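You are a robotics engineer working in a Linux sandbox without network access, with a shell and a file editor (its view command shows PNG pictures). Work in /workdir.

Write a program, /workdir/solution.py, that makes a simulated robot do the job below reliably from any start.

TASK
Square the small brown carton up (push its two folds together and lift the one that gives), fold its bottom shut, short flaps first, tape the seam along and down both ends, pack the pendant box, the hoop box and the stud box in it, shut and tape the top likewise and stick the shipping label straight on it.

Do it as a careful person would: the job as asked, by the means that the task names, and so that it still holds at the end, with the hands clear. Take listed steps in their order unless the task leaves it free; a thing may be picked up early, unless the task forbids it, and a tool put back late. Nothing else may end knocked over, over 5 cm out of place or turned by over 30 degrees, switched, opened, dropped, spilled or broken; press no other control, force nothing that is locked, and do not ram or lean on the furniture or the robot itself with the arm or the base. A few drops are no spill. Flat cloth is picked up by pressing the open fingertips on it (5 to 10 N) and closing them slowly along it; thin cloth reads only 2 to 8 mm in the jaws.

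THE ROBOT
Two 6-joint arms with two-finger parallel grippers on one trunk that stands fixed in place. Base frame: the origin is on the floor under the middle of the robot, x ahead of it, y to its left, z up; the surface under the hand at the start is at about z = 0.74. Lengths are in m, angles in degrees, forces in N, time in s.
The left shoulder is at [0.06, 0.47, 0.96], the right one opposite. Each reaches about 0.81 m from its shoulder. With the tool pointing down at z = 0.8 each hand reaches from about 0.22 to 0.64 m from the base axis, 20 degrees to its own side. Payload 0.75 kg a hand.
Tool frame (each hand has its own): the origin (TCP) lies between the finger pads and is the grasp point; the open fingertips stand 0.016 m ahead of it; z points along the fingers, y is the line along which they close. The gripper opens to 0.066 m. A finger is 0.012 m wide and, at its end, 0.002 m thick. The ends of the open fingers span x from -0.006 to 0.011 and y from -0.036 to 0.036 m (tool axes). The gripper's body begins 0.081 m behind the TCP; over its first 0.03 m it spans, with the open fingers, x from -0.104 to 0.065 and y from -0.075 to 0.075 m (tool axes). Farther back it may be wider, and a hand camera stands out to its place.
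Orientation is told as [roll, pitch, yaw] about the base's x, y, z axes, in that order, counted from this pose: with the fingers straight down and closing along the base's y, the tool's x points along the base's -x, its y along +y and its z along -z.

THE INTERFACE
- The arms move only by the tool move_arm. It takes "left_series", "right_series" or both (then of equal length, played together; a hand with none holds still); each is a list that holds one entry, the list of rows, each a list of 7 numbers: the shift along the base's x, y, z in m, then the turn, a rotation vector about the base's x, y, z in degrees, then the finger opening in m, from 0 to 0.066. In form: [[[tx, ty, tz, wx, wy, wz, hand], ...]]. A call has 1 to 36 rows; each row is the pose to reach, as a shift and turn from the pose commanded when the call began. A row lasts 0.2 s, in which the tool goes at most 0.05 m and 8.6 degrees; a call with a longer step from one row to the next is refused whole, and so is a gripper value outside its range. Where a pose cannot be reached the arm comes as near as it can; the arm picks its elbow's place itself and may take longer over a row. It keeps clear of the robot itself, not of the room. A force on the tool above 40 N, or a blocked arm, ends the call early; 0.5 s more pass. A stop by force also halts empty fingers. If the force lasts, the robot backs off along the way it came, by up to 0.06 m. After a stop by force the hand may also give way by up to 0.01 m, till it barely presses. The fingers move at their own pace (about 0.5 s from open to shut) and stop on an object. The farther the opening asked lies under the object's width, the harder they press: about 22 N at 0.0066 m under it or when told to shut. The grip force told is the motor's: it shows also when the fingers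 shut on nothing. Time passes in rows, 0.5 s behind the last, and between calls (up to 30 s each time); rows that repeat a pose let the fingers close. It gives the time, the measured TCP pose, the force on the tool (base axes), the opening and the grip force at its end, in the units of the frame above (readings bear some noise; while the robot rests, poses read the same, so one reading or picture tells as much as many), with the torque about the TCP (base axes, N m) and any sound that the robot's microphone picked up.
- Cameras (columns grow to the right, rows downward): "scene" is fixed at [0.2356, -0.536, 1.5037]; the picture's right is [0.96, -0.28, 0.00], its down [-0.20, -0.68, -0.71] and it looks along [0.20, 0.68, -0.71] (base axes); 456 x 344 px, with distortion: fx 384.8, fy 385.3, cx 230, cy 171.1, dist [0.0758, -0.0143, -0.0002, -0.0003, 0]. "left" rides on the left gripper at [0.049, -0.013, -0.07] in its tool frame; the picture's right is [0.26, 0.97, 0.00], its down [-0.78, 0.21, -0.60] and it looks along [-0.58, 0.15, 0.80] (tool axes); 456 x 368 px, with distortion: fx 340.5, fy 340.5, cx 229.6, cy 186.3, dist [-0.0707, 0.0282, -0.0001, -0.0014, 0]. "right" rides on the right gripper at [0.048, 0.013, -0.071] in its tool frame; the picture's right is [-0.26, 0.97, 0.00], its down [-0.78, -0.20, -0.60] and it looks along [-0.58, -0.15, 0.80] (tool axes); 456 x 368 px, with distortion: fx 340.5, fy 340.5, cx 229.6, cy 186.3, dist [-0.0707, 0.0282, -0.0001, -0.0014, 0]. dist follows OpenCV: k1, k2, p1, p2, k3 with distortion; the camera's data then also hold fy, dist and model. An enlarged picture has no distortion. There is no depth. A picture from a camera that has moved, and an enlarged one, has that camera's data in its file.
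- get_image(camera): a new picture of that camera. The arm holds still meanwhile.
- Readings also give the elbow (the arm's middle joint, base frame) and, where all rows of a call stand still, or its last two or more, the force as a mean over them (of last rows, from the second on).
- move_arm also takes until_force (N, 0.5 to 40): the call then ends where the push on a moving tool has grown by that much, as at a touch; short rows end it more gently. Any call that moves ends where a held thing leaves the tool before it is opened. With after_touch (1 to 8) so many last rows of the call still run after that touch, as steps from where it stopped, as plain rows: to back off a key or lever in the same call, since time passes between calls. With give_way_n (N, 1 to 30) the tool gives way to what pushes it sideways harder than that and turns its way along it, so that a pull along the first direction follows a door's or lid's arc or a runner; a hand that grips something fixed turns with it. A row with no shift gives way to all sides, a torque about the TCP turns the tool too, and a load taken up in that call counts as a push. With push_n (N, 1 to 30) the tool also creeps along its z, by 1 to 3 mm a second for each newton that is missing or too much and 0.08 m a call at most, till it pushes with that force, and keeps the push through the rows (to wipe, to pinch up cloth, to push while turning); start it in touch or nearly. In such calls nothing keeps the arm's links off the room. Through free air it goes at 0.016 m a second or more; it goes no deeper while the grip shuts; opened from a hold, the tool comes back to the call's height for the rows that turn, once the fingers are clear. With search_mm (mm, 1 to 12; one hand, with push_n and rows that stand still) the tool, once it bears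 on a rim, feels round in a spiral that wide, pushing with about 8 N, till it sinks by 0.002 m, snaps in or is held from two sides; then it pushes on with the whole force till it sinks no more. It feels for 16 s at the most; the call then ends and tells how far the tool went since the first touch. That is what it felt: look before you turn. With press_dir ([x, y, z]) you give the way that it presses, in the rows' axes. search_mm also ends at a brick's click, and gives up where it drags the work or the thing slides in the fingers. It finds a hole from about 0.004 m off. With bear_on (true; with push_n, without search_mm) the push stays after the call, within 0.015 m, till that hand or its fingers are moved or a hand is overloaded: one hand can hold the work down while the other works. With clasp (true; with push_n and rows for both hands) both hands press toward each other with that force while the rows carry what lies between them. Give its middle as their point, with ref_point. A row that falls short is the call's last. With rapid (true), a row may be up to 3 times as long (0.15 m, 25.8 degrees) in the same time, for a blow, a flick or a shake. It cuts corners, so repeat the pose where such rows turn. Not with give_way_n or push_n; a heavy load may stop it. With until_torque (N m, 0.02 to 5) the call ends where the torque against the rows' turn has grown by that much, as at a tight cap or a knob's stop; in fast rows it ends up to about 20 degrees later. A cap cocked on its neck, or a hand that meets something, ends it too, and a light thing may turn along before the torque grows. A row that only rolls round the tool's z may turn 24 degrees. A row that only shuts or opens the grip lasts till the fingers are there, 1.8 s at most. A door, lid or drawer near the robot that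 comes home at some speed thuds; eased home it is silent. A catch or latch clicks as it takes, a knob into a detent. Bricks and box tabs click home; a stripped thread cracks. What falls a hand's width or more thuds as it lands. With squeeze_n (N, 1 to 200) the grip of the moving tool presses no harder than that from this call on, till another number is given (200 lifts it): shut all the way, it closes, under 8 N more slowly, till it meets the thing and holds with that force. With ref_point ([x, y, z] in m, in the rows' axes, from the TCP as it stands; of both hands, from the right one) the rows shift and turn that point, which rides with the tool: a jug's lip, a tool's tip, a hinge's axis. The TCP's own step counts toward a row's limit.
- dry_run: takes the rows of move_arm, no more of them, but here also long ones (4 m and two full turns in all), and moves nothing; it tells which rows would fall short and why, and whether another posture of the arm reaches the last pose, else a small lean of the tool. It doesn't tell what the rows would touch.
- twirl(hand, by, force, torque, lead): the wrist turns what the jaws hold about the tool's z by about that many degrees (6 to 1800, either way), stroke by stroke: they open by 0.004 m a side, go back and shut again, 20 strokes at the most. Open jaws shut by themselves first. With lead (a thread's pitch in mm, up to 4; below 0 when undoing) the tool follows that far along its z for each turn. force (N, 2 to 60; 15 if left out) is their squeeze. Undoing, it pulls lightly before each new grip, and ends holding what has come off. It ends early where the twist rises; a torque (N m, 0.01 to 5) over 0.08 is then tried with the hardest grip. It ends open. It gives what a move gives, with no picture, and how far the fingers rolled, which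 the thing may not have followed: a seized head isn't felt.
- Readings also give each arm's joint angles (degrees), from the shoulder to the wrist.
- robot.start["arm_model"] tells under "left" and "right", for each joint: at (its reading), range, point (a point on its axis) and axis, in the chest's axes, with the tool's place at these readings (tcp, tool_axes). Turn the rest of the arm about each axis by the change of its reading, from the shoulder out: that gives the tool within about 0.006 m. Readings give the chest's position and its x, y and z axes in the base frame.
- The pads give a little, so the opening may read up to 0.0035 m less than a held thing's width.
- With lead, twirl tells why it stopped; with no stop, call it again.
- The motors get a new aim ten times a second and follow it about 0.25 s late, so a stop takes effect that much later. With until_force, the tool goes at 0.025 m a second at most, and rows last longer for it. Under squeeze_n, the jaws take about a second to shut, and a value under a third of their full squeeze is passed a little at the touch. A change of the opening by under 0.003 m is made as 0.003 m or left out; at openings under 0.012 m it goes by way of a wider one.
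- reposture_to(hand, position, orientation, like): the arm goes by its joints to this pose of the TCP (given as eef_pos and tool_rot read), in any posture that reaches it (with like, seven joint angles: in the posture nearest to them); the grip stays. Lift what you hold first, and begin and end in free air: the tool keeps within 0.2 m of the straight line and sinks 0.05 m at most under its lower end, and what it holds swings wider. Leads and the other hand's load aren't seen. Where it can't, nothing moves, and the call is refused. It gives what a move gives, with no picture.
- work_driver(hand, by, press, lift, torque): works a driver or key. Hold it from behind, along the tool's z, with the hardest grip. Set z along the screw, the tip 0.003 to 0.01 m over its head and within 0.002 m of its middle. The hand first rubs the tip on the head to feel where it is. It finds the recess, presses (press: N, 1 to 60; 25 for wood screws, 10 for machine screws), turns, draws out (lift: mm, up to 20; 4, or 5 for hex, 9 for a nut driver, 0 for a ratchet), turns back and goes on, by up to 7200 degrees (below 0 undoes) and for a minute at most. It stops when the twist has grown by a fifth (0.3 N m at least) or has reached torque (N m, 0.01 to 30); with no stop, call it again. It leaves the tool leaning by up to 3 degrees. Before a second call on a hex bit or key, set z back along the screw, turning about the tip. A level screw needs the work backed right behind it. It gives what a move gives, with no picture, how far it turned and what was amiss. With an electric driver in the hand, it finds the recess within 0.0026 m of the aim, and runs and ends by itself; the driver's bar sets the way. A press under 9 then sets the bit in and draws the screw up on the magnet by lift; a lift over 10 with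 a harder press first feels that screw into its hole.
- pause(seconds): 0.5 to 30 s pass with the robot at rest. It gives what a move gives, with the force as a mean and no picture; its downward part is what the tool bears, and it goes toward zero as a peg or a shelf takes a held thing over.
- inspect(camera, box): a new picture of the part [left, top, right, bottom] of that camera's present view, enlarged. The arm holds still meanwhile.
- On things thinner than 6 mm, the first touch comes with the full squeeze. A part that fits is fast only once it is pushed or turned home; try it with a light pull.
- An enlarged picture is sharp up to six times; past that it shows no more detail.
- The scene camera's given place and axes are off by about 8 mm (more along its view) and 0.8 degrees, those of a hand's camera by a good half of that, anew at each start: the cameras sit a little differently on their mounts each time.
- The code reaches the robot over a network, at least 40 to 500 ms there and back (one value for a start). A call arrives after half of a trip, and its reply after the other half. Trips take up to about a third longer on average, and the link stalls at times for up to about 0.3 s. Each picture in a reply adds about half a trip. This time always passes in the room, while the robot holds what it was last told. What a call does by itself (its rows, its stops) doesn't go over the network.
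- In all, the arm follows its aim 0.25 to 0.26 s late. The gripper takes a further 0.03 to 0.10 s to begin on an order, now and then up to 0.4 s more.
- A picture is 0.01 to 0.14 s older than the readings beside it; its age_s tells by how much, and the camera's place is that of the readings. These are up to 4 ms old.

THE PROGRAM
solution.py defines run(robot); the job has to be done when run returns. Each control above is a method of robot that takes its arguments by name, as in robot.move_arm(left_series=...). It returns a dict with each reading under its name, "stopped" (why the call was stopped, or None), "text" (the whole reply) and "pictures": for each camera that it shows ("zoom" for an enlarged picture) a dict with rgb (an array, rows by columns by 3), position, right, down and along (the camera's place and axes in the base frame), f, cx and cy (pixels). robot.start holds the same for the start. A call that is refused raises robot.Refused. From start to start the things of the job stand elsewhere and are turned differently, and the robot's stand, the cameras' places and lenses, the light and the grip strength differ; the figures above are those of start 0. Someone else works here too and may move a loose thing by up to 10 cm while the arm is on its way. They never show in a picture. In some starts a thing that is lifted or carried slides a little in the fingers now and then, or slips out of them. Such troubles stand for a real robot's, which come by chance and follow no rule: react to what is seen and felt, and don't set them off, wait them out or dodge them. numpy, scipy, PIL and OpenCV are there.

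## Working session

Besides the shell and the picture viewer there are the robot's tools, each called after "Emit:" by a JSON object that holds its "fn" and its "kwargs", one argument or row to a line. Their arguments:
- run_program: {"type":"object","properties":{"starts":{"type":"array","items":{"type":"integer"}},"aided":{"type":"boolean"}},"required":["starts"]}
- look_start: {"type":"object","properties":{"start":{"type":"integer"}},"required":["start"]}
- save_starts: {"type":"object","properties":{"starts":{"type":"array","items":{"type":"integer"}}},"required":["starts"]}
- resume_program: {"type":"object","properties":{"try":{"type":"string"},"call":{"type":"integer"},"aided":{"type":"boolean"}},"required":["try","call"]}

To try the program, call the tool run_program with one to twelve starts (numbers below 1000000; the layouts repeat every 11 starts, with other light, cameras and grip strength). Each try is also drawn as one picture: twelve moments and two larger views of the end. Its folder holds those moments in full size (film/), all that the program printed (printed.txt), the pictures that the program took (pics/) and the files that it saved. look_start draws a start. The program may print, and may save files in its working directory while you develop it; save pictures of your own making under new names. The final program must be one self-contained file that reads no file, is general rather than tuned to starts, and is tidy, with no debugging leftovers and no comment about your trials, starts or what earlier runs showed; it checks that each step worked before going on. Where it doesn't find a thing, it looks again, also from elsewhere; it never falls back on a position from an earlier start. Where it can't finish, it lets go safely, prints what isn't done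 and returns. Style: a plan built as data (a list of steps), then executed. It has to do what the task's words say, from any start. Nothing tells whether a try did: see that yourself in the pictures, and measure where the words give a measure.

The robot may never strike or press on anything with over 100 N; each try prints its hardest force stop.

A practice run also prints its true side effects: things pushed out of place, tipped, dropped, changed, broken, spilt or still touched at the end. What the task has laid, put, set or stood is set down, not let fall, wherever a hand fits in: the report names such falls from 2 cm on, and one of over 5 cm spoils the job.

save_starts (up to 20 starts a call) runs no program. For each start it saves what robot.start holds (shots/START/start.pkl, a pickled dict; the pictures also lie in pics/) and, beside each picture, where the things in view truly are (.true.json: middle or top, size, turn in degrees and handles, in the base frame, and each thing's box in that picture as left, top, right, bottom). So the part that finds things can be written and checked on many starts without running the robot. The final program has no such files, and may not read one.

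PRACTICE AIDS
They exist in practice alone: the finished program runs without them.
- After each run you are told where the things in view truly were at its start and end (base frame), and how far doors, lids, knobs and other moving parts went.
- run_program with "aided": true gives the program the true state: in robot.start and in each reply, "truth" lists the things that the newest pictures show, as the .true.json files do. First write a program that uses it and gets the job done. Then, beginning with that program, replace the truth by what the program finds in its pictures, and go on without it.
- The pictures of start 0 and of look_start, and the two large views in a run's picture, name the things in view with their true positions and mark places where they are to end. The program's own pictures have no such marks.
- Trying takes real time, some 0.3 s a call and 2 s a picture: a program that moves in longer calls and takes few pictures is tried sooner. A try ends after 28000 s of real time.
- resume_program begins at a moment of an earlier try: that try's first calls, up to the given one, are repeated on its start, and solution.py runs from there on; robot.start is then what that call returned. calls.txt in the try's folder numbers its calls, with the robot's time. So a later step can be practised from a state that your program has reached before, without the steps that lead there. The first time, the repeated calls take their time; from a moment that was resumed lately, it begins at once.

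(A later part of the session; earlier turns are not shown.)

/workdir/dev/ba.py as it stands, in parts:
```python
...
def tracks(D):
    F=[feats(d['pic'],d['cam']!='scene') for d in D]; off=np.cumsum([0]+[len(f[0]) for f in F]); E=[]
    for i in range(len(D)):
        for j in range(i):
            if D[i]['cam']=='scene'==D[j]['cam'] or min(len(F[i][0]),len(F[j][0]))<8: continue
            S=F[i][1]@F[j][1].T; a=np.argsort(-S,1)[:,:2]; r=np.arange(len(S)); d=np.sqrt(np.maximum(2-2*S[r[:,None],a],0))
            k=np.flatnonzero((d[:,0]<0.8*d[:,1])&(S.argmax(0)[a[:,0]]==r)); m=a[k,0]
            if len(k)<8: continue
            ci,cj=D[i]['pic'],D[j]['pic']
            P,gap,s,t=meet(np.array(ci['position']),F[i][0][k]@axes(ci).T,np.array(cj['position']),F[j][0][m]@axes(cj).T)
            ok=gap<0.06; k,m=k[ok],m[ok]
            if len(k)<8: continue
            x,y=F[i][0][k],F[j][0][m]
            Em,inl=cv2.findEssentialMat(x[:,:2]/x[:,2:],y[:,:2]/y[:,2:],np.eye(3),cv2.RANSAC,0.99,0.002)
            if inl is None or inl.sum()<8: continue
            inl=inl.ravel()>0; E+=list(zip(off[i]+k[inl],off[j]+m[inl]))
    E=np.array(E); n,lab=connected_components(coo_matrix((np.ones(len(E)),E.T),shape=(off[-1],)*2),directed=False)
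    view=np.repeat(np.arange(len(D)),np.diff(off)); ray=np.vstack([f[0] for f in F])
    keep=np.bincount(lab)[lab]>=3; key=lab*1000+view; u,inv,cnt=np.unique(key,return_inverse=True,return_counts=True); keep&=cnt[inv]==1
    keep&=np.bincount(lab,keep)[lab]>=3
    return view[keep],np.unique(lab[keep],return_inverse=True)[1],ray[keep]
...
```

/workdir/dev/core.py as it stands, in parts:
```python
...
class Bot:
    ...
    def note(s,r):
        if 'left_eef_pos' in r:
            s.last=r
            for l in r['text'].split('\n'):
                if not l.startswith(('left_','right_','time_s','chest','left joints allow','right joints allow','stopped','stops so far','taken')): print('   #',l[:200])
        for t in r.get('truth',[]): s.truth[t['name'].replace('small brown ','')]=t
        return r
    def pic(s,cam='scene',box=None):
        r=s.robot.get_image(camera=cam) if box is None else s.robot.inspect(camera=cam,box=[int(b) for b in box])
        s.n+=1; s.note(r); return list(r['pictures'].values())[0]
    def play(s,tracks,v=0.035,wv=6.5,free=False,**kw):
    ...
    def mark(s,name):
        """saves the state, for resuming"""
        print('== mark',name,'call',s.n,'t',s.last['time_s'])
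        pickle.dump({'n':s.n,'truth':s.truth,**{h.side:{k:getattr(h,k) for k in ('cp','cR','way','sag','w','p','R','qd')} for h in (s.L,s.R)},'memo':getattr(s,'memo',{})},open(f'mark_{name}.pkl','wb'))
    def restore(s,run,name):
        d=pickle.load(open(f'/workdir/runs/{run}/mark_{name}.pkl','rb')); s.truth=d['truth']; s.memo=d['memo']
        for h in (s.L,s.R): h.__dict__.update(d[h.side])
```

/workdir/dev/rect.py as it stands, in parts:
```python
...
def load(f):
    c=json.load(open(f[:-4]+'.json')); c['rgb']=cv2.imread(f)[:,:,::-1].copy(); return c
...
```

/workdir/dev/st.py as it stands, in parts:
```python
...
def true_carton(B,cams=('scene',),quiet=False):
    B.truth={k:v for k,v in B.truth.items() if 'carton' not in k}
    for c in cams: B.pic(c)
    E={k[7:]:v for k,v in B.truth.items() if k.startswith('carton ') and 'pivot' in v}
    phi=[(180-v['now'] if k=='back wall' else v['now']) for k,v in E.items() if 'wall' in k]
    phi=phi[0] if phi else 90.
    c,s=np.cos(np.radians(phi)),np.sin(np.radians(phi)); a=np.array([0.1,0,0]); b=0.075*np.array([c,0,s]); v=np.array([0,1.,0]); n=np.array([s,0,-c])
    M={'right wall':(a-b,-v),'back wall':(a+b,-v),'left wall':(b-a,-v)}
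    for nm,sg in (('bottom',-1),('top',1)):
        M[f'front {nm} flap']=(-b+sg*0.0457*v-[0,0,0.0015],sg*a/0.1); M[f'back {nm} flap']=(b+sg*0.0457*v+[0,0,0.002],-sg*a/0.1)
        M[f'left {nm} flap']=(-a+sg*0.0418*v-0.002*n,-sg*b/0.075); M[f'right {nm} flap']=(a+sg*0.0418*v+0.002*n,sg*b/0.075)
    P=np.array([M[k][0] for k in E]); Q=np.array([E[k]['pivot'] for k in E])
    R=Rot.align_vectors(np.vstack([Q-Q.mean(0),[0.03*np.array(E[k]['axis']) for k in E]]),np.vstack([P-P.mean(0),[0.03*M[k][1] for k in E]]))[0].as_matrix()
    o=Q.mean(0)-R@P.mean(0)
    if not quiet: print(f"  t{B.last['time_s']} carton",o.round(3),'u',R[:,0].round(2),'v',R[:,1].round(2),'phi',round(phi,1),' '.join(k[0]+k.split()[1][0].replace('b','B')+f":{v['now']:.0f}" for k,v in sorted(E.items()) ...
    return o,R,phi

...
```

```bash
mkdir -p /workdir/src; cd /workdir; cat > src/a_motion.py <<'E'
import itertools
import re

import cv2
import numpy as np
from scipy.optimize import least_squares
from scipy.sparse import coo_matrix
from scipy.sparse.csgraph import connected_components
from scipy.spatial.transform import Rotation

# ---------------------------------------------------------------- geometry

TABLE = 0.74
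X, Y, UP = np.eye(3)
DOWN = np.diag([-1.0, 1.0, -1.0])   # the tool's axes with the fingers straight down
OPEN = 0.066                        # widest opening of the fingers
TIP = 0.016                         # the fingertips stand this far ahead of the TCP


class Failed(Exception):
    """A step did not work out."""


def turn(vector):
    return Rotation.from_rotvec(np.radians(vector)).as_matrix()


def turn_of(matrix):
    return np.degrees(Rotation.from_matrix(matrix).as_rotvec())


def spin(angle):
    c, s = cos(angle), sin(angle)
    return np.array([[c, -s, 0], [s, c, 0], [0, 0, 1]])


def pitch(angle):
    c, s = cos(angle), sin(angle)
    return np.array([[c, 0, s], [0, 1, 0], [-s, 0, c]])


def cos(angle):
    return np.cos(np.radians(angle))


def sin(angle):
    return np.sin(np.radians(angle))


def atan(y, x):
    return np.degrees(np.arctan2(y, x))


def wrap(angle, period=360):
    return (angle + period / 2) % period - period / 2


def norm(vector):
    return np.linalg.norm(vector, axis=-1)


def unit(vector):
    return np.asarray(vector, float) / norm(vector)[..., None]


def heading(vector):
    return atan(vector[1], vector[0])


def toward(angle):
    return np.array([cos(angle), sin(angle), 0])


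def at_height(point, z):
    return np.array([point[0], point[1], z])


def arc(angle, along, radius):
    """The point at that angle above a level direction."""
    return radius * (cos(angle) * along + sin(angle) * UP)


def frame(z, x):
    z = unit(z)
    x = unit(x - z * (x @ z))
    return np.column_stack([x, np.cross(z, x), z])


def tilt(course, lean, roll=0):
    """The tool leaning from straight down to point along a course; roll 0 has the camera below."""
    return spin(course) @ pitch(-lean) @ DOWN @ spin(roll)


def by_tip(tip, axes, opening=None):
    """The pose that puts the fingertips at a place."""
    return tip - TIP * axes[:, 2], axes, opening


# ---------------------------------------------------------------- arms

JOINTS = [0, 1, 3, 4, 5, 6]                         # the readings that belong to real joints
UPPER_ARM, FOREARM, WRIST = (0.0596, 0.3), 0.3, 0.1997
LAG = np.array([.25, .68, .55, .22, .18, .35])      # degrees that friction holds each joint back
GRIPPER = np.array([(0, -.036, .016), (0, .036, .016), (0, 0, .016), (-.104, 0, -.085), (-.104, 0, -.125),
                    (.065, 0, -.065), (.065, 0, -.1), (-.02, -.075, -.085), (-.02, .075, -.085),
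                    (.02, -.075, -.085), (.02, .075, -.085), (.04, 0, -.2), (-.04, 0, -.2),
                    (0, .04, -.2), (0, -.04, -.2)])


class Hand:
    """One arm. p, R, w and q are what is wanted of it, pos and rot where it truly is."""

    def __init__(self, bot, side):
        self.bot, self.side = bot, side
        self.sign = 1 if side == 'left' else -1
        model = bot.last['arm_model'][side]
        self.shoulder = np.add(model['point'][1], bot.last['chest position'])
        self.limits = np.array(model['range'])[JOINTS] + [2, -2]
        self.offset = np.zeros(6)       # true joint angles less their readings
        self.sag = np.zeros(6)          # readings less the command, at rest
        self.way = np.zeros(6)          # the sense in which each joint last turned
        self.load = np.zeros((0, 3))    # outline of what the hand holds, in the tool's axes
        self.w = float(np.clip(self.width, 0, OPEN))
        self.halt()

    def reading(self, name):
        return np.array(self.bot.last[f'{self.side}_{name}'])

    @property
    def width(self):
        return self.reading('gripper_width')

    @property
    def force(self):
        return self.reading('ft_force')

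    @property
    def q_read(self):
        return self.reading('joint angles')[JOINTS]

    @property
    def pose_read(self):
        return self.reading('eef_pos'), Rotation.from_euler('xyz', self.reading('tool_rot'), True).as_matrix() @ DOWN

    @property
    def pos(self):
        return self.pose_read[0] + self.fk(self.q_read + self.offset)[0] - self.fk(self.q_read)[0]

    @property
    def rot(self):
        return self.fk(self.q_read + self.offset)[1]

    @property
    def lag(self):
        return self.pos - self.p

    def chain(self, q):
        base = spin(-self.sign * q[0])
        elbow = self.shoulder + base @ pitch(q[1]) @ [UPPER_ARM[0], 0, UPPER_ARM[1]]
        fore = base @ pitch(q[1] + q[2])
        return elbow, elbow + FOREARM * fore[:, 2], fore @ spin(-self.sign * q[3]) @ pitch(q[4]) @ spin(-self.sign * q[5])

    def fk(self, q):
        _, wrist, axes = self.chain(q)
        return wrist + WRIST * axes[:, 2], axes

    def postures(self, p, axes):
        """The joint angles that reach a pose."""
        d = p - WRIST * axes[:, 2] - self.shoulder
        upper, kink = np.hypot(*UPPER_ARM), atan(*UPPER_ARM)
        c = (d @ d - upper ** 2 - FOREARM ** 2) / (2 * upper * FOREARM)
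        if not -0.88 < c < 0.995:
            return []
        bend = np.degrees(np.arccos(c))
        lift = atan(np.hypot(d[0], d[1]), d[2]) - atan(FOREARM * sin(bend), upper + FOREARM * c) - kink
        m = (spin(heading(d)) @ pitch(lift + bend + kink)).T @ axes
        a, b, g = atan(m[1, 2], m[0, 2]), atan(np.hypot(m[0, 2], m[1, 2]), m[2, 2]), atan(m[2, 1], -m[2, 0])
        both = [np.array([-self.sign * heading(d), lift, bend + kink,
                          wrap(k - self.sign * a), s * b, wrap(k - self.sign * g)]) for k, s in ((0, 1), (180, -1))]
        return [q for q in both if np.all((q > self.limits[:, 0]) & (q < self.limits[:, 1]))]

    def follow(self, q, poses):
        """The joint angles along a path, as far as the arm gets without a change of posture."""
        path = []
        for pose in poses:
            near = [s for s in self.postures(pose[0], pose[1]) if abs(s - q).max() < 50]
            if not near:
                break
            q = near[0]
            path.append(q)
        return path

    def outline(self, q):
        elbow, wrist, axes = self.chain(q)
        tool = wrist + (np.vstack([GRIPPER, self.load]) + [0, 0, WRIST]) @ axes.T
        return np.vstack([tool, np.linspace(elbow, wrist, 5)[:-1] - 0.03 * UP])

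    def halt(self):
        """Takes the place where the arm stands for its command."""
        self.command, self.way = self.pose_read, np.zeros(6)
        self.p, self.R, self.q = self.pos, self.rot, self.q_read + self.offset

    def aim(self, q, way):
        return q - self.offset + LAG * way - self.sag

    def trim(self):
        """At rest in free air, what is left between the wanted and the reached angles is sag."""
        if abs(self.q[4]) > 8:
            self.sag = np.clip(self.sag + self.q_read + self.offset - self.q, -4, 4)


def densify(start, poses, step, swing):
    """Fills in rows between poses for one or both hands; None keeps the value before."""
    now, rows = list(start), []
    for k in range(max(map(len, poses))):
        goals = [[a if b is None else b for a, b in itertools.zip_longest(c, track[min(k, len(track) - 1)])]
                 for c, track in zip(now, poses)]
        turns = [turn_of(g[1] @ c[1].T) for c, g in zip(now, goals)]
        n = max(max(norm(g[0] - c[0]) / step, norm(t) / swing) for c, g, t in zip(now, goals, turns))
        n = max(1, int(np.ceil(n - 1e-6)))
        for f in np.arange(1, n + 1) / n:
            rows.append([(c[0] + (g[0] - c[0]) * f, turn(t * f) @ c[1], c[2] + (g[2] - c[2]) * f)
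                         for c, g, t in zip(now, goals, turns)])
        now = goals
    return list(zip(*rows))


class Block:
    """An upright box that the arms keep clear of."""

    def __init__(self, centre, size, top, yaw=0):
        self.centre, self.half, self.top, self.axes = at_height(centre, 0), np.array(size) / 2, top, spin(yaw)

    def distance(self, points):
        beside = abs((points - self.centre) @ self.axes)[:, :2] - self.half
        return np.c_[beside, points[:, 2] - self.top].max(1).min()


class Bot:
    """Moves the two arms in true coordinates."""

    def __init__(self, robot):
        self.robot, self.last = robot, robot.start
        self.left, self.right = self.hands = Hand(self, 'left'), Hand(self, 'right')
        self.blocks = {'table': Block((1, 0), (1.7, 3), TABLE), 'stand': Block((0, 0), (0.356, 1.3), 0.833)}

    def call(self, name, **arguments):
        reply = getattr(self.robot, name)(**arguments)
        if 'left_eef_pos' in reply:
            self.last = reply
        return reply

    def play(self, tracks, step=0.035, swing=6.5, free=False, **options):
        """Takes one or both hands through poses (place, axes, opening). Tells whether they got through."""
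        hands = list(tracks)
        dense = densify([(h.p, h.R, h.w) for h in hands], [tracks[h] for h in hands], step, swing)
        rows = {h: self.rows(h, poses) for h, poses in zip(hands, dense)}
        for first in range(0, len(dense[0]), 36):
            part = {h: rows[h][first:first + 36] for h in hands}
            series = {f'{h.side}_series': [[[*map(float, p - h.command[0]), *map(float, turn_of(R @ h.command[1].T)),
                                             float(np.clip(pose[2], 0, OPEN))] for (p, R), pose, *_ in part[h]]]
                      for h in hands}
            reply = self.call('move_arm', **series, **options)
            for h in hands:
                h.command, (h.p, h.R, h.w), h.q, h.way = part[h][-1]
            if reply['stopped'] or any('out of reach' in key for key in reply):
                row = re.search(r'row (\d+)', reply['stopped'] or '')
                for h in hands:
                    h.w = part[h][min(int(row[1]), len(part[h])) - 1 if row else -1][1][2]
                    h.halt()
                return False
        if free:
            for h in hands:
                h.trim()
        return True

    @staticmethod
    def rows(hand, poses):
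        path = hand.follow(hand.q, poses)
        if len(path) < len(poses):
            raise Failed(f'the {hand.side} hand cannot reach {np.round(poses[len(path)][0], 3)}')
        rows, last, way, (p, axes) = [], hand.q, hand.way, hand.command
        for pose, q in zip(poses, path):
            way, last = np.clip(way + (q - last) / 0.06, -1, 1), q
            goal = hand.fk(hand.aim(q, way))
            shift, swing = goal[0] - p, turn_of(goal[1] @ axes.T)
            p = p + shift * min(1, 0.049 / (norm(shift) + 1e-9))
            axes = turn(swing * min(1, 8.4 / (norm(swing) + 1e-9))) @ axes
            rows.append(((p, axes), pose, q, way))
        return rows

    def go(self, hand, *poses, **options):
        return self.play({hand: poses}, **options)

    def fly(self, hand, *poses, **options):
        return self.play({hand: poses}, free=True, **options)

    def shift(self, hand, vector, **options):
        return self.go(hand, (hand.p + vector,), **options)

    def grip(self, hand, opening, **options):
        return self.go(hand, (None, None, opening), **options)

    def clearance(self, hand, q, ignore=()):
        points = hand.outline(q)
        return min(block.distance(points) for name, block in self.blocks.items() if name not in ignore)

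    def apart(self, hand, q):
        """The distance from the other arm."""
        other = self.hands[hand is self.left]
        return norm(hand.outline(q)[:, None] - other.outline(other.q)).min()

    def posture_for(self, hand, poses, ignore=(), margin=0.008):
        """Joint angles at the first pose from which the arm can go through all poses, or None."""
        dense = densify([(poses[0][0], poses[0][1], 0)], [poses], 0.03, 8)[0]
        best = None, -np.inf
        for q in hand.postures(*poses[0][:2]):
            path = np.array(hand.follow(q, dense))
            if len(path) == len(dense) and min(self.clearance(hand, s, ignore) for s in path) > margin:
                room = min((path - hand.limits[:, 0]).min(0)[3:].min(), (hand.limits[:, 1] - path).min(0)[3:].min())
                score = min(room, 20) + min(abs(path[:, 4]).min(), 15) - abs(q - hand.q).sum() / 40
                if room > 5 and score > best[1]:
                    best = q, score
        return best[0]

    def travel(self, hand, poses, ignore=(), margin=0.008):
        """Brings the hand through free air to the first of the poses, in a posture that suits them all."""
        goal = self.posture_for(hand, poses, ignore, margin)
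        if goal is None:
            raise Failed(f'the {hand.side} hand has no posture for {np.round(poses[0][0], 3)}')
        if len(poses[0]) > 2 and poses[0][2] is not None and abs(poses[0][2] - hand.w) > 0.002:
            self.grip(hand, poses[0][2])
        self.move_joints(hand, goal)

    def move_joints(self, hand, goal):
        """Goes by the joints, over a raised or drawn-back arch where the direct way is not free."""
        along = np.linspace(0, 1, 25)[:, None]
        arch = np.minimum(1, 4 * np.minimum(along, 1 - along))

        def room(q):
            return min(self.clearance(hand, q), self.apart(hand, q) - 0.06)

        wanted = np.minimum(np.linspace(room(hand.q), room(goal), 25) - 0.005, 0.03)
        best = None, -np.inf
        for rise, aside in sorted(itertools.product((0, 10, 20, 35, 50), (0, 15, 35, -15)), key=lambda a: a[0] + abs(a[1])):
            path = hand.q + (goal - hand.q) * along - arch * [aside, rise, 0, 0, 0, 0]
            score = min(room(q) - w for q, w in zip(path, wanted))
            if score > best[1]:
                best = (path if rise or aside else path[[0, -1]]), score
            if score >= 0:
                break
        corners = best[0][[0, 6, 18, 24]] if len(best[0]) > 2 else best[0]
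        for a, b in zip(corners, corners[1:]):
            for q in np.linspace(a, b, int(abs(b - a).max() / 70) + 2)[1:]:
                self.hop(hand, q)
        hand.trim()

    def hop(self, hand, q):
        way = np.clip(hand.way + (q - hand.q) / 0.06, -1, 1)
        aim = np.clip(hand.aim(q, way), *hand.limits.T)
        p, axes = hand.fk(aim)
        try:
            self.call('reposture_to', hand=hand.side, position=p.tolist(), like=np.insert(aim, 2, 0).tolist(),
                      orientation=Rotation.from_matrix(axes @ DOWN).as_euler('xyz', True).tolist())
        except self.robot.Refused as refusal:
            if abs(q - hand.q).max() < 12:
                raise Failed(f'the {hand.side} arm cannot move on: {refusal}')
            self.hop(hand, (hand.q + q) / 2)
            return self.hop(hand, q)
        hand.command, hand.q, hand.way = (p, axes), q, way
        hand.p, hand.R = hand.fk(q)

    def touch(self, hand, direction, distance):
        """Steps along a direction till something stands in the way."""
        push = -hand.force @ direction
        for _ in range(int(distance / 0.003)):
            before = hand.pos
            self.shift(hand, 0.003 * direction)
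            push, earlier = -hand.force @ direction, push
            if (hand.pos - before) @ direction < 0.0006 and push > earlier + 3:
                return True
        return False
E
cat > dev/aid.py <<'E'
"""practice aids: truth, marks, logs"""
import pickle, sys, glob
import numpy as np
np.set_printoptions(precision=3,suppress=True,linewidth=170)
for f in sorted(glob.glob('/workdir/src/[a-y]_*.py')): exec(compile(open(f).read(),f,'exec'))
OFFSETS={7:([-.22,-.25,-.41,3.76,-3.23,1.15],[-.15,.04,.28,-3.52,-.44,-3.88])}
_call=Bot.call
def call(s,name,**a):
    r=_call(s,name,**a); s.n=getattr(s,'n',0)+1
    if not hasattr(s,'truth'): s.truth={}
    for t in r.get('truth',[]): s.truth[t['name'].replace('small brown ','')]=t
    for l in r['text'].split('\n'):
        if 'left_eef_pos' in r and not l.startswith(('left_','right_','time_s','chest','left joints allow','right joints allow','stopped: None','stops so far','taken')): print('   #',l[:160])
    return r
Bot.call=call
Hand.__repr__=lambda s:f"{s.side[0]} {s.pos} lag {np.round(s.lag*1000).astype(int)} F {np.round(s.force).astype(int)} w {s.width:.4f}"
KEYS=('command','way','sag','w','p','R','q','offset','load')
def mark(B,name,**memo):
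    print('== mark',name,'call',B.n,'t',B.last['time_s'])
    pickle.dump({'n':B.n,'truth':B.truth,'memo':memo,**{h.side:{k:getattr(h,k) for k in KEYS} for h in B.hands}},open(f'mark_{name}.pkl','wb'))
def restore(B,run,name):
    d=pickle.load(open(f'/workdir/runs/{run}/mark_{name}.pkl','rb')); B.truth=d['truth']; B.n=d['n']
    for h in B.hands: h.__dict__.update(d[h.side])
    return d['memo']
def pic(B,cam='scene',box=None):
    r=B.call('get_image',camera=cam) if box is None else B.call('inspect',camera=cam,box=[int(b) for b in box])
    return list(r['pictures'].values())[0]
def proj(c,P):
    P=np.asarray(P,float)-np.array(c['position']); z=P@np.array(c['along']); x=P@np.array(c['right'])/z; y=P@np.array(c['down'])/z
    return np.stack([c['f']*x+c['cx'],c.get('fy',c['f'])*y+c['cy']],-1)
def zoom(B,P,half):
    if not hasattr(B,'scene'): B.scene=pic(B)
    c=B.scene; u,v=proj(c,P); d=half*c['f']/((np.array(P)-c['position'])@np.array(c['along'])); H,W=c['rgb'].shape[:2]
    return pic(B,'scene',[max(0,u-d),max(0,v-d*0.76),min(W,u+d),min(H,v+d*0.76)])
def carton_from(truth):
    E={k[7:]:v for k,v in truth.items() if k.startswith('carton ') and 'pivot' in v}
    phi=[(180-v['now'] if k=='back wall' else v['now']) for k,v in E.items() if 'wall' in k]
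    phi=phi[0] if phi else 90.
    c,s=cos(phi),sin(phi); a=np.array([0.1,0,0]); b=0.075*np.array([c,0,s]); v=np.array([0,1.,0]); n=np.array([s,0,-c])
    M={'right wall':(a-b,-v),'back wall':(a+b,-v),'left wall':(b-a,-v)}
    for nm,sg in (('bottom',-1),('top',1)):
        M[f'front {nm} flap']=(-b+sg*0.0457*v-[0,0,0.0015],sg*a/0.1); M[f'back {nm} flap']=(b+sg*0.0457*v+[0,0,0.002],-sg*a/0.1)
        M[f'left {nm} flap']=(-a+sg*0.0418*v-0.002*n,-sg*b/0.075); M[f'right {nm} flap']=(a+sg*0.0418*v+0.002*n,sg*b/0.075)
    P=np.array([M[k][0] for k in E]); Q=np.array([E[k]['pivot'] for k in E])
    R=Rotation.align_vectors(np.vstack([Q-Q.mean(0),[0.03*np.array(E[k]['axis']) for k in E]]),np.vstack([P-P.mean(0),[0.03*M[k][1] for k in E]]))[0].as_matrix()
    return Q.mean(0)-R@P.mean(0),R,phi,{k[0]+k.split()[1][0].replace('b','B'):v['now'] for k,v in sorted(E.items()) if 'flap' in k}
def true_carton(B,quiet=False,look=True):
    if look: B.truth={k:v for k,v in getattr(B,'truth',{}).items() if 'carton' not in k}; pic(B)
    o,R,phi,fl=carton_from(B.truth)
    if not quiet: print(f"  t{B.last['time_s']:.0f} c",o.round(3),f'yaw {heading(R[:,0]):.0f} uz {R[2,0]:.2f} vz {R[2,1]:.2f} nz {R[2,2]:.2f} phi {phi:.0f}',' '.join(f'{k}:{v:.0f}' for k,v in fl.items() if abs(v)>2.5))
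    return o,R,phi
E
cat > /tmp/a.py <<'E'
import sys; sys.path.insert(0,'/workdir/dev')
from aid import *
class Rb: pass
for st in range(11):
    r=Rb(); r.start=pickle.load(open(f'shots/{st}/start.pkl','rb')); B=Bot(r)
    for h in B.hands:
        p,R=h.fk(h.q_read); print(st,h.shoulder,(p-h.pose_read[0])*1000,turn_of(R@h.pose_read[1].T).round(2),h.postures(p,R)[0]-h.q_read) if st in(0,2,9) else 0
E
python3 /tmp/a.py
```

```text
0 [0.06 0.47 0.96] [-0.078  0.124  0.05 ] [0.01 0.05 0.01] [-0.  0.  0.  0. -0.  0.]
0 [ 0.06 -0.47  0.96] [ 0.106  0.064 -0.315] [-0.04 -0.03  0.09] [ 0.  0. -0.  0.  0.  0.]
2 [0.06 0.47 0.96] [-0.275  0.177 -0.077] [0.07 0.12 0.01] [ 0. -0.  0.  0. -0. -0.]
2 [ 0.06 -0.47  0.96] [-0.062  0.465  0.551] [0.06 0.04 0.09] [ 0.  0. -0.  0.  0. -0.]
9 [0.06 0.47 0.96] [-0.089 -0.146  0.023] [-0.01  0.09 -0.1 ] [ 0.  0. -0.  0.  0.  0.]
9 [ 0.06 -0.47  0.96] [ 0.307 -0.145  0.185] [ 0.05  0.01 -0.01] [ 0. -0.  0.  0. -0. -0.]
```

```bash
cd /workdir; ls; ls src dev; cat src/a_motion.py
```

```text
dev
pics
runs
shots
solution.py
src
start0
dev:
__pycache__
aid.py
ba.py
core.py
fitarm.py
kin.py
last.sh
lib.py
mont.py
rect.py
show.sh
st.py
stages.py
t1.py
util.py

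src:
a_motion.py
import itertools
import re

import cv2
import numpy as np
from scipy.optimize import least_squares
from scipy.sparse import coo_matrix
from scipy.sparse.csgraph import connected_components
from scipy.spatial.transform import Rotation

# ---------------------------------------------------------------- geometry

TABLE = 0.74
X, Y, UP = np.eye(3)
DOWN = np.diag([-1.0, 1.0, -1.0])   # the tool's axes with the fingers straight down
OPEN = 0.066                        # widest opening of the fingers
TIP = 0.016                         # the fingertips stand this far ahead of the TCP


class Failed(Exception):
    """A step did not work out."""


def turn(vector):
    return Rotation.from_rotvec(np.radians(vector)).as_matrix()


def turn_of(matrix):
    return np.degrees(Rotation.from_matrix(matrix).as_rotvec())


def spin(angle):
    c, s = cos(angle), sin(angle)
    return np.array([[c, -s, 0], [s, c, 0], [0, 0, 1]])


def pitch(angle):
    c, s = cos(angle), sin(angle)
    return np.array([[c, 0, s], [0, 1, 0], [-s, 0, c]])


def cos(angle):
    return np.cos(np.radians(angle))


def sin(angle):
    return np.sin(np.radians(angle))


def atan(y, x):
    return np.degrees(np.arctan2(y, x))


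def wrap(angle, period=360):
    return (angle + period / 2) % period - period / 2


def norm(vector):
    return np.linalg.norm(vector, axis=-1)


def unit(vector):
    return np.asarray(vector, float) / norm(vector)[..., None]


def heading(vector):
    return atan(vector[1], vector[0])


def toward(angle):
    return np.array([cos(angle), sin(angle), 0])


def at_height(point, z):
    return np.array([point[0], point[1], z])


def arc(angle, along, radius):
    """The point at that angle above a level direction."""
    return radius * (cos(angle) * along + sin(angle) * UP)


def frame(z, x):
    z = unit(z)
    x = unit(x - z * (x @ z))
    return np.column_stack([x, np.cross(z, x), z])


def tilt(course, lean, roll=0):
    """The tool leaning from straight down to point along a course; roll 0 has the camera below."""
    return spin(course) @ pitch(-lean) @ DOWN @ spin(roll)


def by_tip(tip, axes, opening=None):
    """The pose that puts the fingertips at a place."""
    return tip - TIP * axes[:, 2], axes, opening


# ---------------------------------------------------------------- arms

JOINTS = [0, 1, 3, 4, 5, 6]                         # the readings that belong to real joints
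UPPER_ARM, FOREARM, WRIST = (0.0596, 0.3), 0.3, 0.1997
LAG = np.array([.25, .68, .55, .22, .18, .35])      # degrees that friction holds each joint back
GRIPPER = np.array([(0, -.036, .016), (0, .036, .016), (0, 0, .016), (-.104, 0, -.085), (-.104, 0, -.125),
                    (.065, 0, -.065), (.065, 0, -.1), (-.02, -.075, -.085), (-.02, .075, -.085),
                    (.02, -.075, -.085), (.02, .075, -.085), (.04, 0, -.2), (-.04, 0, -.2),
                    (0, .04, -.2), (0, -.04, -.2)])


class Hand:
    """One arm. p, R, w and q are what is wanted of it, pos and rot where it truly is."""

    def __init__(self, bot, side):
        self.bot, self.side = bot, side
        self.sign = 1 if side == 'left' else -1
        model = bot.last['arm_model'][side]
        self.shoulder = np.add(model['point'][1], bot.last['chest position'])
        self.limits = np.array(model['range'])[JOINTS] + [2, -2]
        self.offset = np.zeros(6)       # true joint angles less their readings
        self.sag = np.zeros(6)          # readings less the command, at rest
        self.way = np.zeros(6)          # the sense in which each joint last turned
        self.load = np.zeros((0, 3))    # outline of what the hand holds, in the tool's axes
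        self.w = float(np.clip(self.width, 0, OPEN))
        self.halt()

    def reading(self, name):
        return np.array(self.bot.last[f'{self.side}_{name}'])

    @property
    def width(self):
        return self.reading('gripper_width')

    @property
    def force(self):
        return self.reading('ft_force')

    @property
    def q_read(self):
        return self.reading('joint angles')[JOINTS]

    @property
    def pose_read(self):
        return self.reading('eef_pos'), Rotation.from_euler('xyz', self.reading('tool_rot'), True).as_matrix() @ DOWN

    @property
    def pos(self):
        return self.pose_read[0] + self.fk(self.q_read + self.offset)[0] - self.fk(self.q_read)[0]

    @property
    def rot(self):
        return self.fk(self.q_read + self.offset)[1]

    @property
    def lag(self):
        return self.pos - self.p

    def chain(self, q):
        base = spin(-self.sign * q[0])
        elbow = self.shoulder + base @ pitch(q[1]) @ [UPPER_ARM[0], 0, UPPER_ARM[1]]
        fore = base @ pitch(q[1] + q[2])
        return elbow, elbow + FOREARM * fore[:, 2], fore @ spin(-self.sign * q[3]) @ pitch(q[4]) @ spin(-self.sign * q[5])

    def fk(self, q):
        _, wrist, axes = self.chain(q)
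        return wrist + WRIST * axes[:, 2], axes

    def postures(self, p, axes):
        """The joint angles that reach a pose."""
        d = p - WRIST * axes[:, 2] - self.shoulder
        upper, kink = np.hypot(*UPPER_ARM), atan(*UPPER_ARM)
        c = (d @ d - upper ** 2 - FOREARM ** 2) / (2 * upper * FOREARM)
        if not -0.88 < c < 0.995:
            return []
        bend = np.degrees(np.arccos(c))
        lift = atan(np.hypot(d[0], d[1]), d[2]) - atan(FOREARM * sin(bend), upper + FOREARM * c) - kink
        m = (spin(heading(d)) @ pitch(lift + bend + kink)).T @ axes
        a, b, g = atan(m[1, 2], m[0, 2]), atan(np.hypot(m[0, 2], m[1, 2]), m[2, 2]), atan(m[2, 1], -m[2, 0])
        both = [np.array([-self.sign * heading(d), lift, bend + kink,
                          wrap(k - self.sign * a), s * b, wrap(k - self.sign * g)]) for k, s in ((0, 1), (180, -1))]
        return [q for q in both if np.all((q > self.limits[:, 0]) & (q < self.limits[:, 1]))]

    def follow(self, q, poses):
        """The joint angles along a path, as far as the arm gets without a change of posture."""
        path = []
        for pose in poses:
            near = [s for s in self.postures(pose[0], pose[1]) if abs(s - q).max() < 50]
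            if not near:
                break
            q = near[0]
            path.append(q)
        return path

    def outline(self, q):
        elbow, wrist, axes = self.chain(q)
        tool = wrist + (np.vstack([GRIPPER, self.load]) + [0, 0, WRIST]) @ axes.T
        return np.vstack([tool, np.linspace(elbow, wrist, 5)[:-1] - 0.03 * UP])

    def halt(self):
        """Takes the place where the arm stands for its command."""
        self.command, self.way = self.pose_read, np.zeros(6)
        self.p, self.R, self.q = self.pos, self.rot, self.q_read + self.offset

    def aim(self, q, way):
        return q - self.offset + LAG * way - self.sag

    def trim(self):
        """At rest in free air, what is left between the wanted and the reached angles is sag."""
        if abs(self.q[4]) > 8:
            self.sag = np.clip(self.sag + self.q_read + self.offset - self.q, -4, 4)


def densify(start, poses, step, swing):
    """Fills in rows between poses for one or both hands; None keeps the value before."""
    now, rows = list(start), []
    for k in range(max(map(len, poses))):
        goals = [[a if b is None else b for a, b in itertools.zip_longest(c, track[min(k, len(track) - 1)])]
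                 for c, track in zip(now, poses)]
        turns = [turn_of(g[1] @ c[1].T) for c, g in zip(now, goals)]
        n = max(max(norm(g[0] - c[0]) / step, norm(t) / swing) for c, g, t in zip(now, goals, turns))
        n = max(1, int(np.ceil(n - 1e-6)))
        for f in np.arange(1, n + 1) / n:
            rows.append([(c[0] + (g[0] - c[0]) * f, turn(t * f) @ c[1], c[2] + (g[2] - c[2]) * f)
                         for c, g, t in zip(now, goals, turns)])
        now = goals
    return list(zip(*rows))


class Block:
    """An upright box that the arms keep clear of."""

    def __init__(self, centre, size, top, yaw=0):
        self.centre, self.half, self.top, self.axes = at_height(centre, 0), np.array(size) / 2, top, spin(yaw)

    def distance(self, points):
        beside = abs((points - self.centre) @ self.axes)[:, :2] - self.half
        return np.c_[beside, points[:, 2] - self.top].max(1).min()


class Bot:
    """Moves the two arms in true coordinates."""

    def __init__(self, robot):
        self.robot, self.last = robot, robot.start
        self.left, self.right = self.hands = Hand(self, 'left'), Hand(self, 'right')
        self.blocks = {'table': Block((1, 0), (1.7, 3), TABLE), 'stand': Block((0, 0), (0.356, 1.3), 0.833)}

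    def call(self, name, **arguments):
        reply = getattr(self.robot, name)(**arguments)
        if 'left_eef_pos' in reply:
            self.last = reply
        return reply

    def play(self, tracks, step=0.035, swing=6.5, free=False, **options):
        """Takes one or both hands through poses (place, axes, opening). Tells whether they got through."""
        hands = list(tracks)
        dense = densify([(h.p, h.R, h.w) for h in hands], [tracks[h] for h in hands], step, swing)
        rows = {h: self.rows(h, poses) for h, poses in zip(hands, dense)}
        for first in range(0, len(dense[0]), 36):
            part = {h: rows[h][first:first + 36] for h in hands}
            series = {f'{h.side}_series': [[[*map(float, p - h.command[0]), *map(float, turn_of(R @ h.command[1].T)),
                                             float(np.clip(pose[2], 0, OPEN))] for (p, R), pose, *_ in part[h]]]
                      for h in hands}
            reply = self.call('move_arm', **series, **options)
            for h in hands:
                h.command, (h.p, h.R, h.w), h.q, h.way = part[h][-1]
            if reply['stopped'] or any('out of reach' in key for key in reply):
                row = re.search(r'row (\d+)', reply['stopped'] or '')
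                for h in hands:
                    h.w = part[h][min(int(row[1]), len(part[h])) - 1 if row else -1][1][2]
                    h.halt()
                return False
        if free:
            for h in hands:
                h.trim()
        return True

    @staticmethod
    def rows(hand, poses):
        path = hand.follow(hand.q, poses)
        if len(path) < len(poses):
            raise Failed(f'the {hand.side} hand cannot reach {np.round(poses[len(path)][0], 3)}')
        rows, last, way, (p, axes) = [], hand.q, hand.way, hand.command
        for pose, q in zip(poses, path):
            way, last = np.clip(way + (q - last) / 0.06, -1, 1), q
            goal = hand.fk(hand.aim(q, way))
            shift, swing = goal[0] - p, turn_of(goal[1] @ axes.T)
            p = p + shift * min(1, 0.049 / (norm(shift) + 1e-9))
            axes = turn(swing * min(1, 8.4 / (norm(swing) + 1e-9))) @ axes
            rows.append(((p, axes), pose, q, way))
        return rows

    def go(self, hand, *poses, **options):
        return self.play({hand: poses}, **options)

    def fly(self, hand, *poses, **options):
        return self.play({hand: poses}, free=True, **options)

    def shift(self, hand, vector, **options):
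        return self.go(hand, (hand.p + vector,), **options)

    def grip(self, hand, opening, **options):
        return self.go(hand, (None, None, opening), **options)

    def clearance(self, hand, q, ignore=()):
        points = hand.outline(q)
        return min(block.distance(points) for name, block in self.blocks.items() if name not in ignore)

    def apart(self, hand, q):
        """The distance from the other arm."""
        other = self.hands[hand is self.left]
        return norm(hand.outline(q)[:, None] - other.outline(other.q)).min()

    def posture_for(self, hand, poses, ignore=(), margin=0.008):
        """Joint angles at the first pose from which the arm can go through all poses, or None."""
        dense = densify([(poses[0][0], poses[0][1], 0)], [poses], 0.03, 8)[0]
        best = None, -np.inf
        for q in hand.postures(*poses[0][:2]):
            path = np.array(hand.follow(q, dense))
            if len(path) == len(dense) and min(self.clearance(hand, s, ignore) for s in path) > margin:
                room = min((path - hand.limits[:, 0]).min(0)[3:].min(), (hand.limits[:, 1] - path).min(0)[3:].min())
                score = min(room, 20) + min(abs(path[:, 4]).min(), 15) - abs(q - hand.q).sum() / 40
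                if room > 5 and score > best[1]:
                    best = q, score
        return best[0]

    def travel(self, hand, poses, ignore=(), margin=0.008):
        """Brings the hand through free air to the first of the poses, in a posture that suits them all."""
        goal = self.posture_for(hand, poses, ignore, margin)
        if goal is None:
            raise Failed(f'the {hand.side} hand has no posture for {np.round(poses[0][0], 3)}')
        if len(poses[0]) > 2 and poses[0][2] is not None and abs(poses[0][2] - hand.w) > 0.002:
            self.grip(hand, poses[0][2])
        self.move_joints(hand, goal)

    def move_joints(self, hand, goal):
        """Goes by the joints, over a raised or drawn-back arch where the direct way is not free."""
        along = np.linspace(0, 1, 25)[:, None]
        arch = np.minimum(1, 4 * np.minimum(along, 1 - along))

        def room(q):
            return min(self.clearance(hand, q), self.apart(hand, q) - 0.06)

        wanted = np.minimum(np.linspace(room(hand.q), room(goal), 25) - 0.005, 0.03)
        best = None, -np.inf
        for rise, aside in sorted(itertools.product((0, 10, 20, 35, 50), (0, 15, 35, -15)), key=lambda a: a[0] + abs(a[1])):
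            path = hand.q + (goal - hand.q) * along - arch * [aside, rise, 0, 0, 0, 0]
            score = min(room(q) - w for q, w in zip(path, wanted))
            if score > best[1]:
                best = (path if rise or aside else path[[0, -1]]), score
            if score >= 0:
                break
        corners = best[0][[0, 6, 18, 24]] if len(best[0]) > 2 else best[0]
        for a, b in zip(corners, corners[1:]):
            for q in np.linspace(a, b, int(abs(b - a).max() / 70) + 2)[1:]:
                self.hop(hand, q)
        hand.trim()

    def hop(self, hand, q):
        way = np.clip(hand.way + (q - hand.q) / 0.06, -1, 1)
        aim = np.clip(hand.aim(q, way), *hand.limits.T)
        p, axes = hand.fk(aim)
        try:
            self.call('reposture_to', hand=hand.side, position=p.tolist(), like=np.insert(aim, 2, 0).tolist(),
                      orientation=Rotation.from_matrix(axes @ DOWN).as_euler('xyz', True).tolist())
        except self.robot.Refused as refusal:
            if abs(q - hand.q).max() < 12:
                raise Failed(f'the {hand.side} arm cannot move on: {refusal}')
            self.hop(hand, (hand.q + q) / 2)
            return self.hop(hand, q)
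        hand.command, hand.q, hand.way = (p, axes), q, way
        hand.p, hand.R = hand.fk(q)

    def touch(self, hand, direction, distance):
        """Steps along a direction till something stands in the way."""
        push = -hand.force @ direction
        for _ in range(int(distance / 0.003)):
            before = hand.pos
            self.shift(hand, 0.003 * direction)
            push, earlier = -hand.force @ direction, push
            if (hand.pos - before) @ direction < 0.0006 and push > earlier + 3:
                return True
        return False
```

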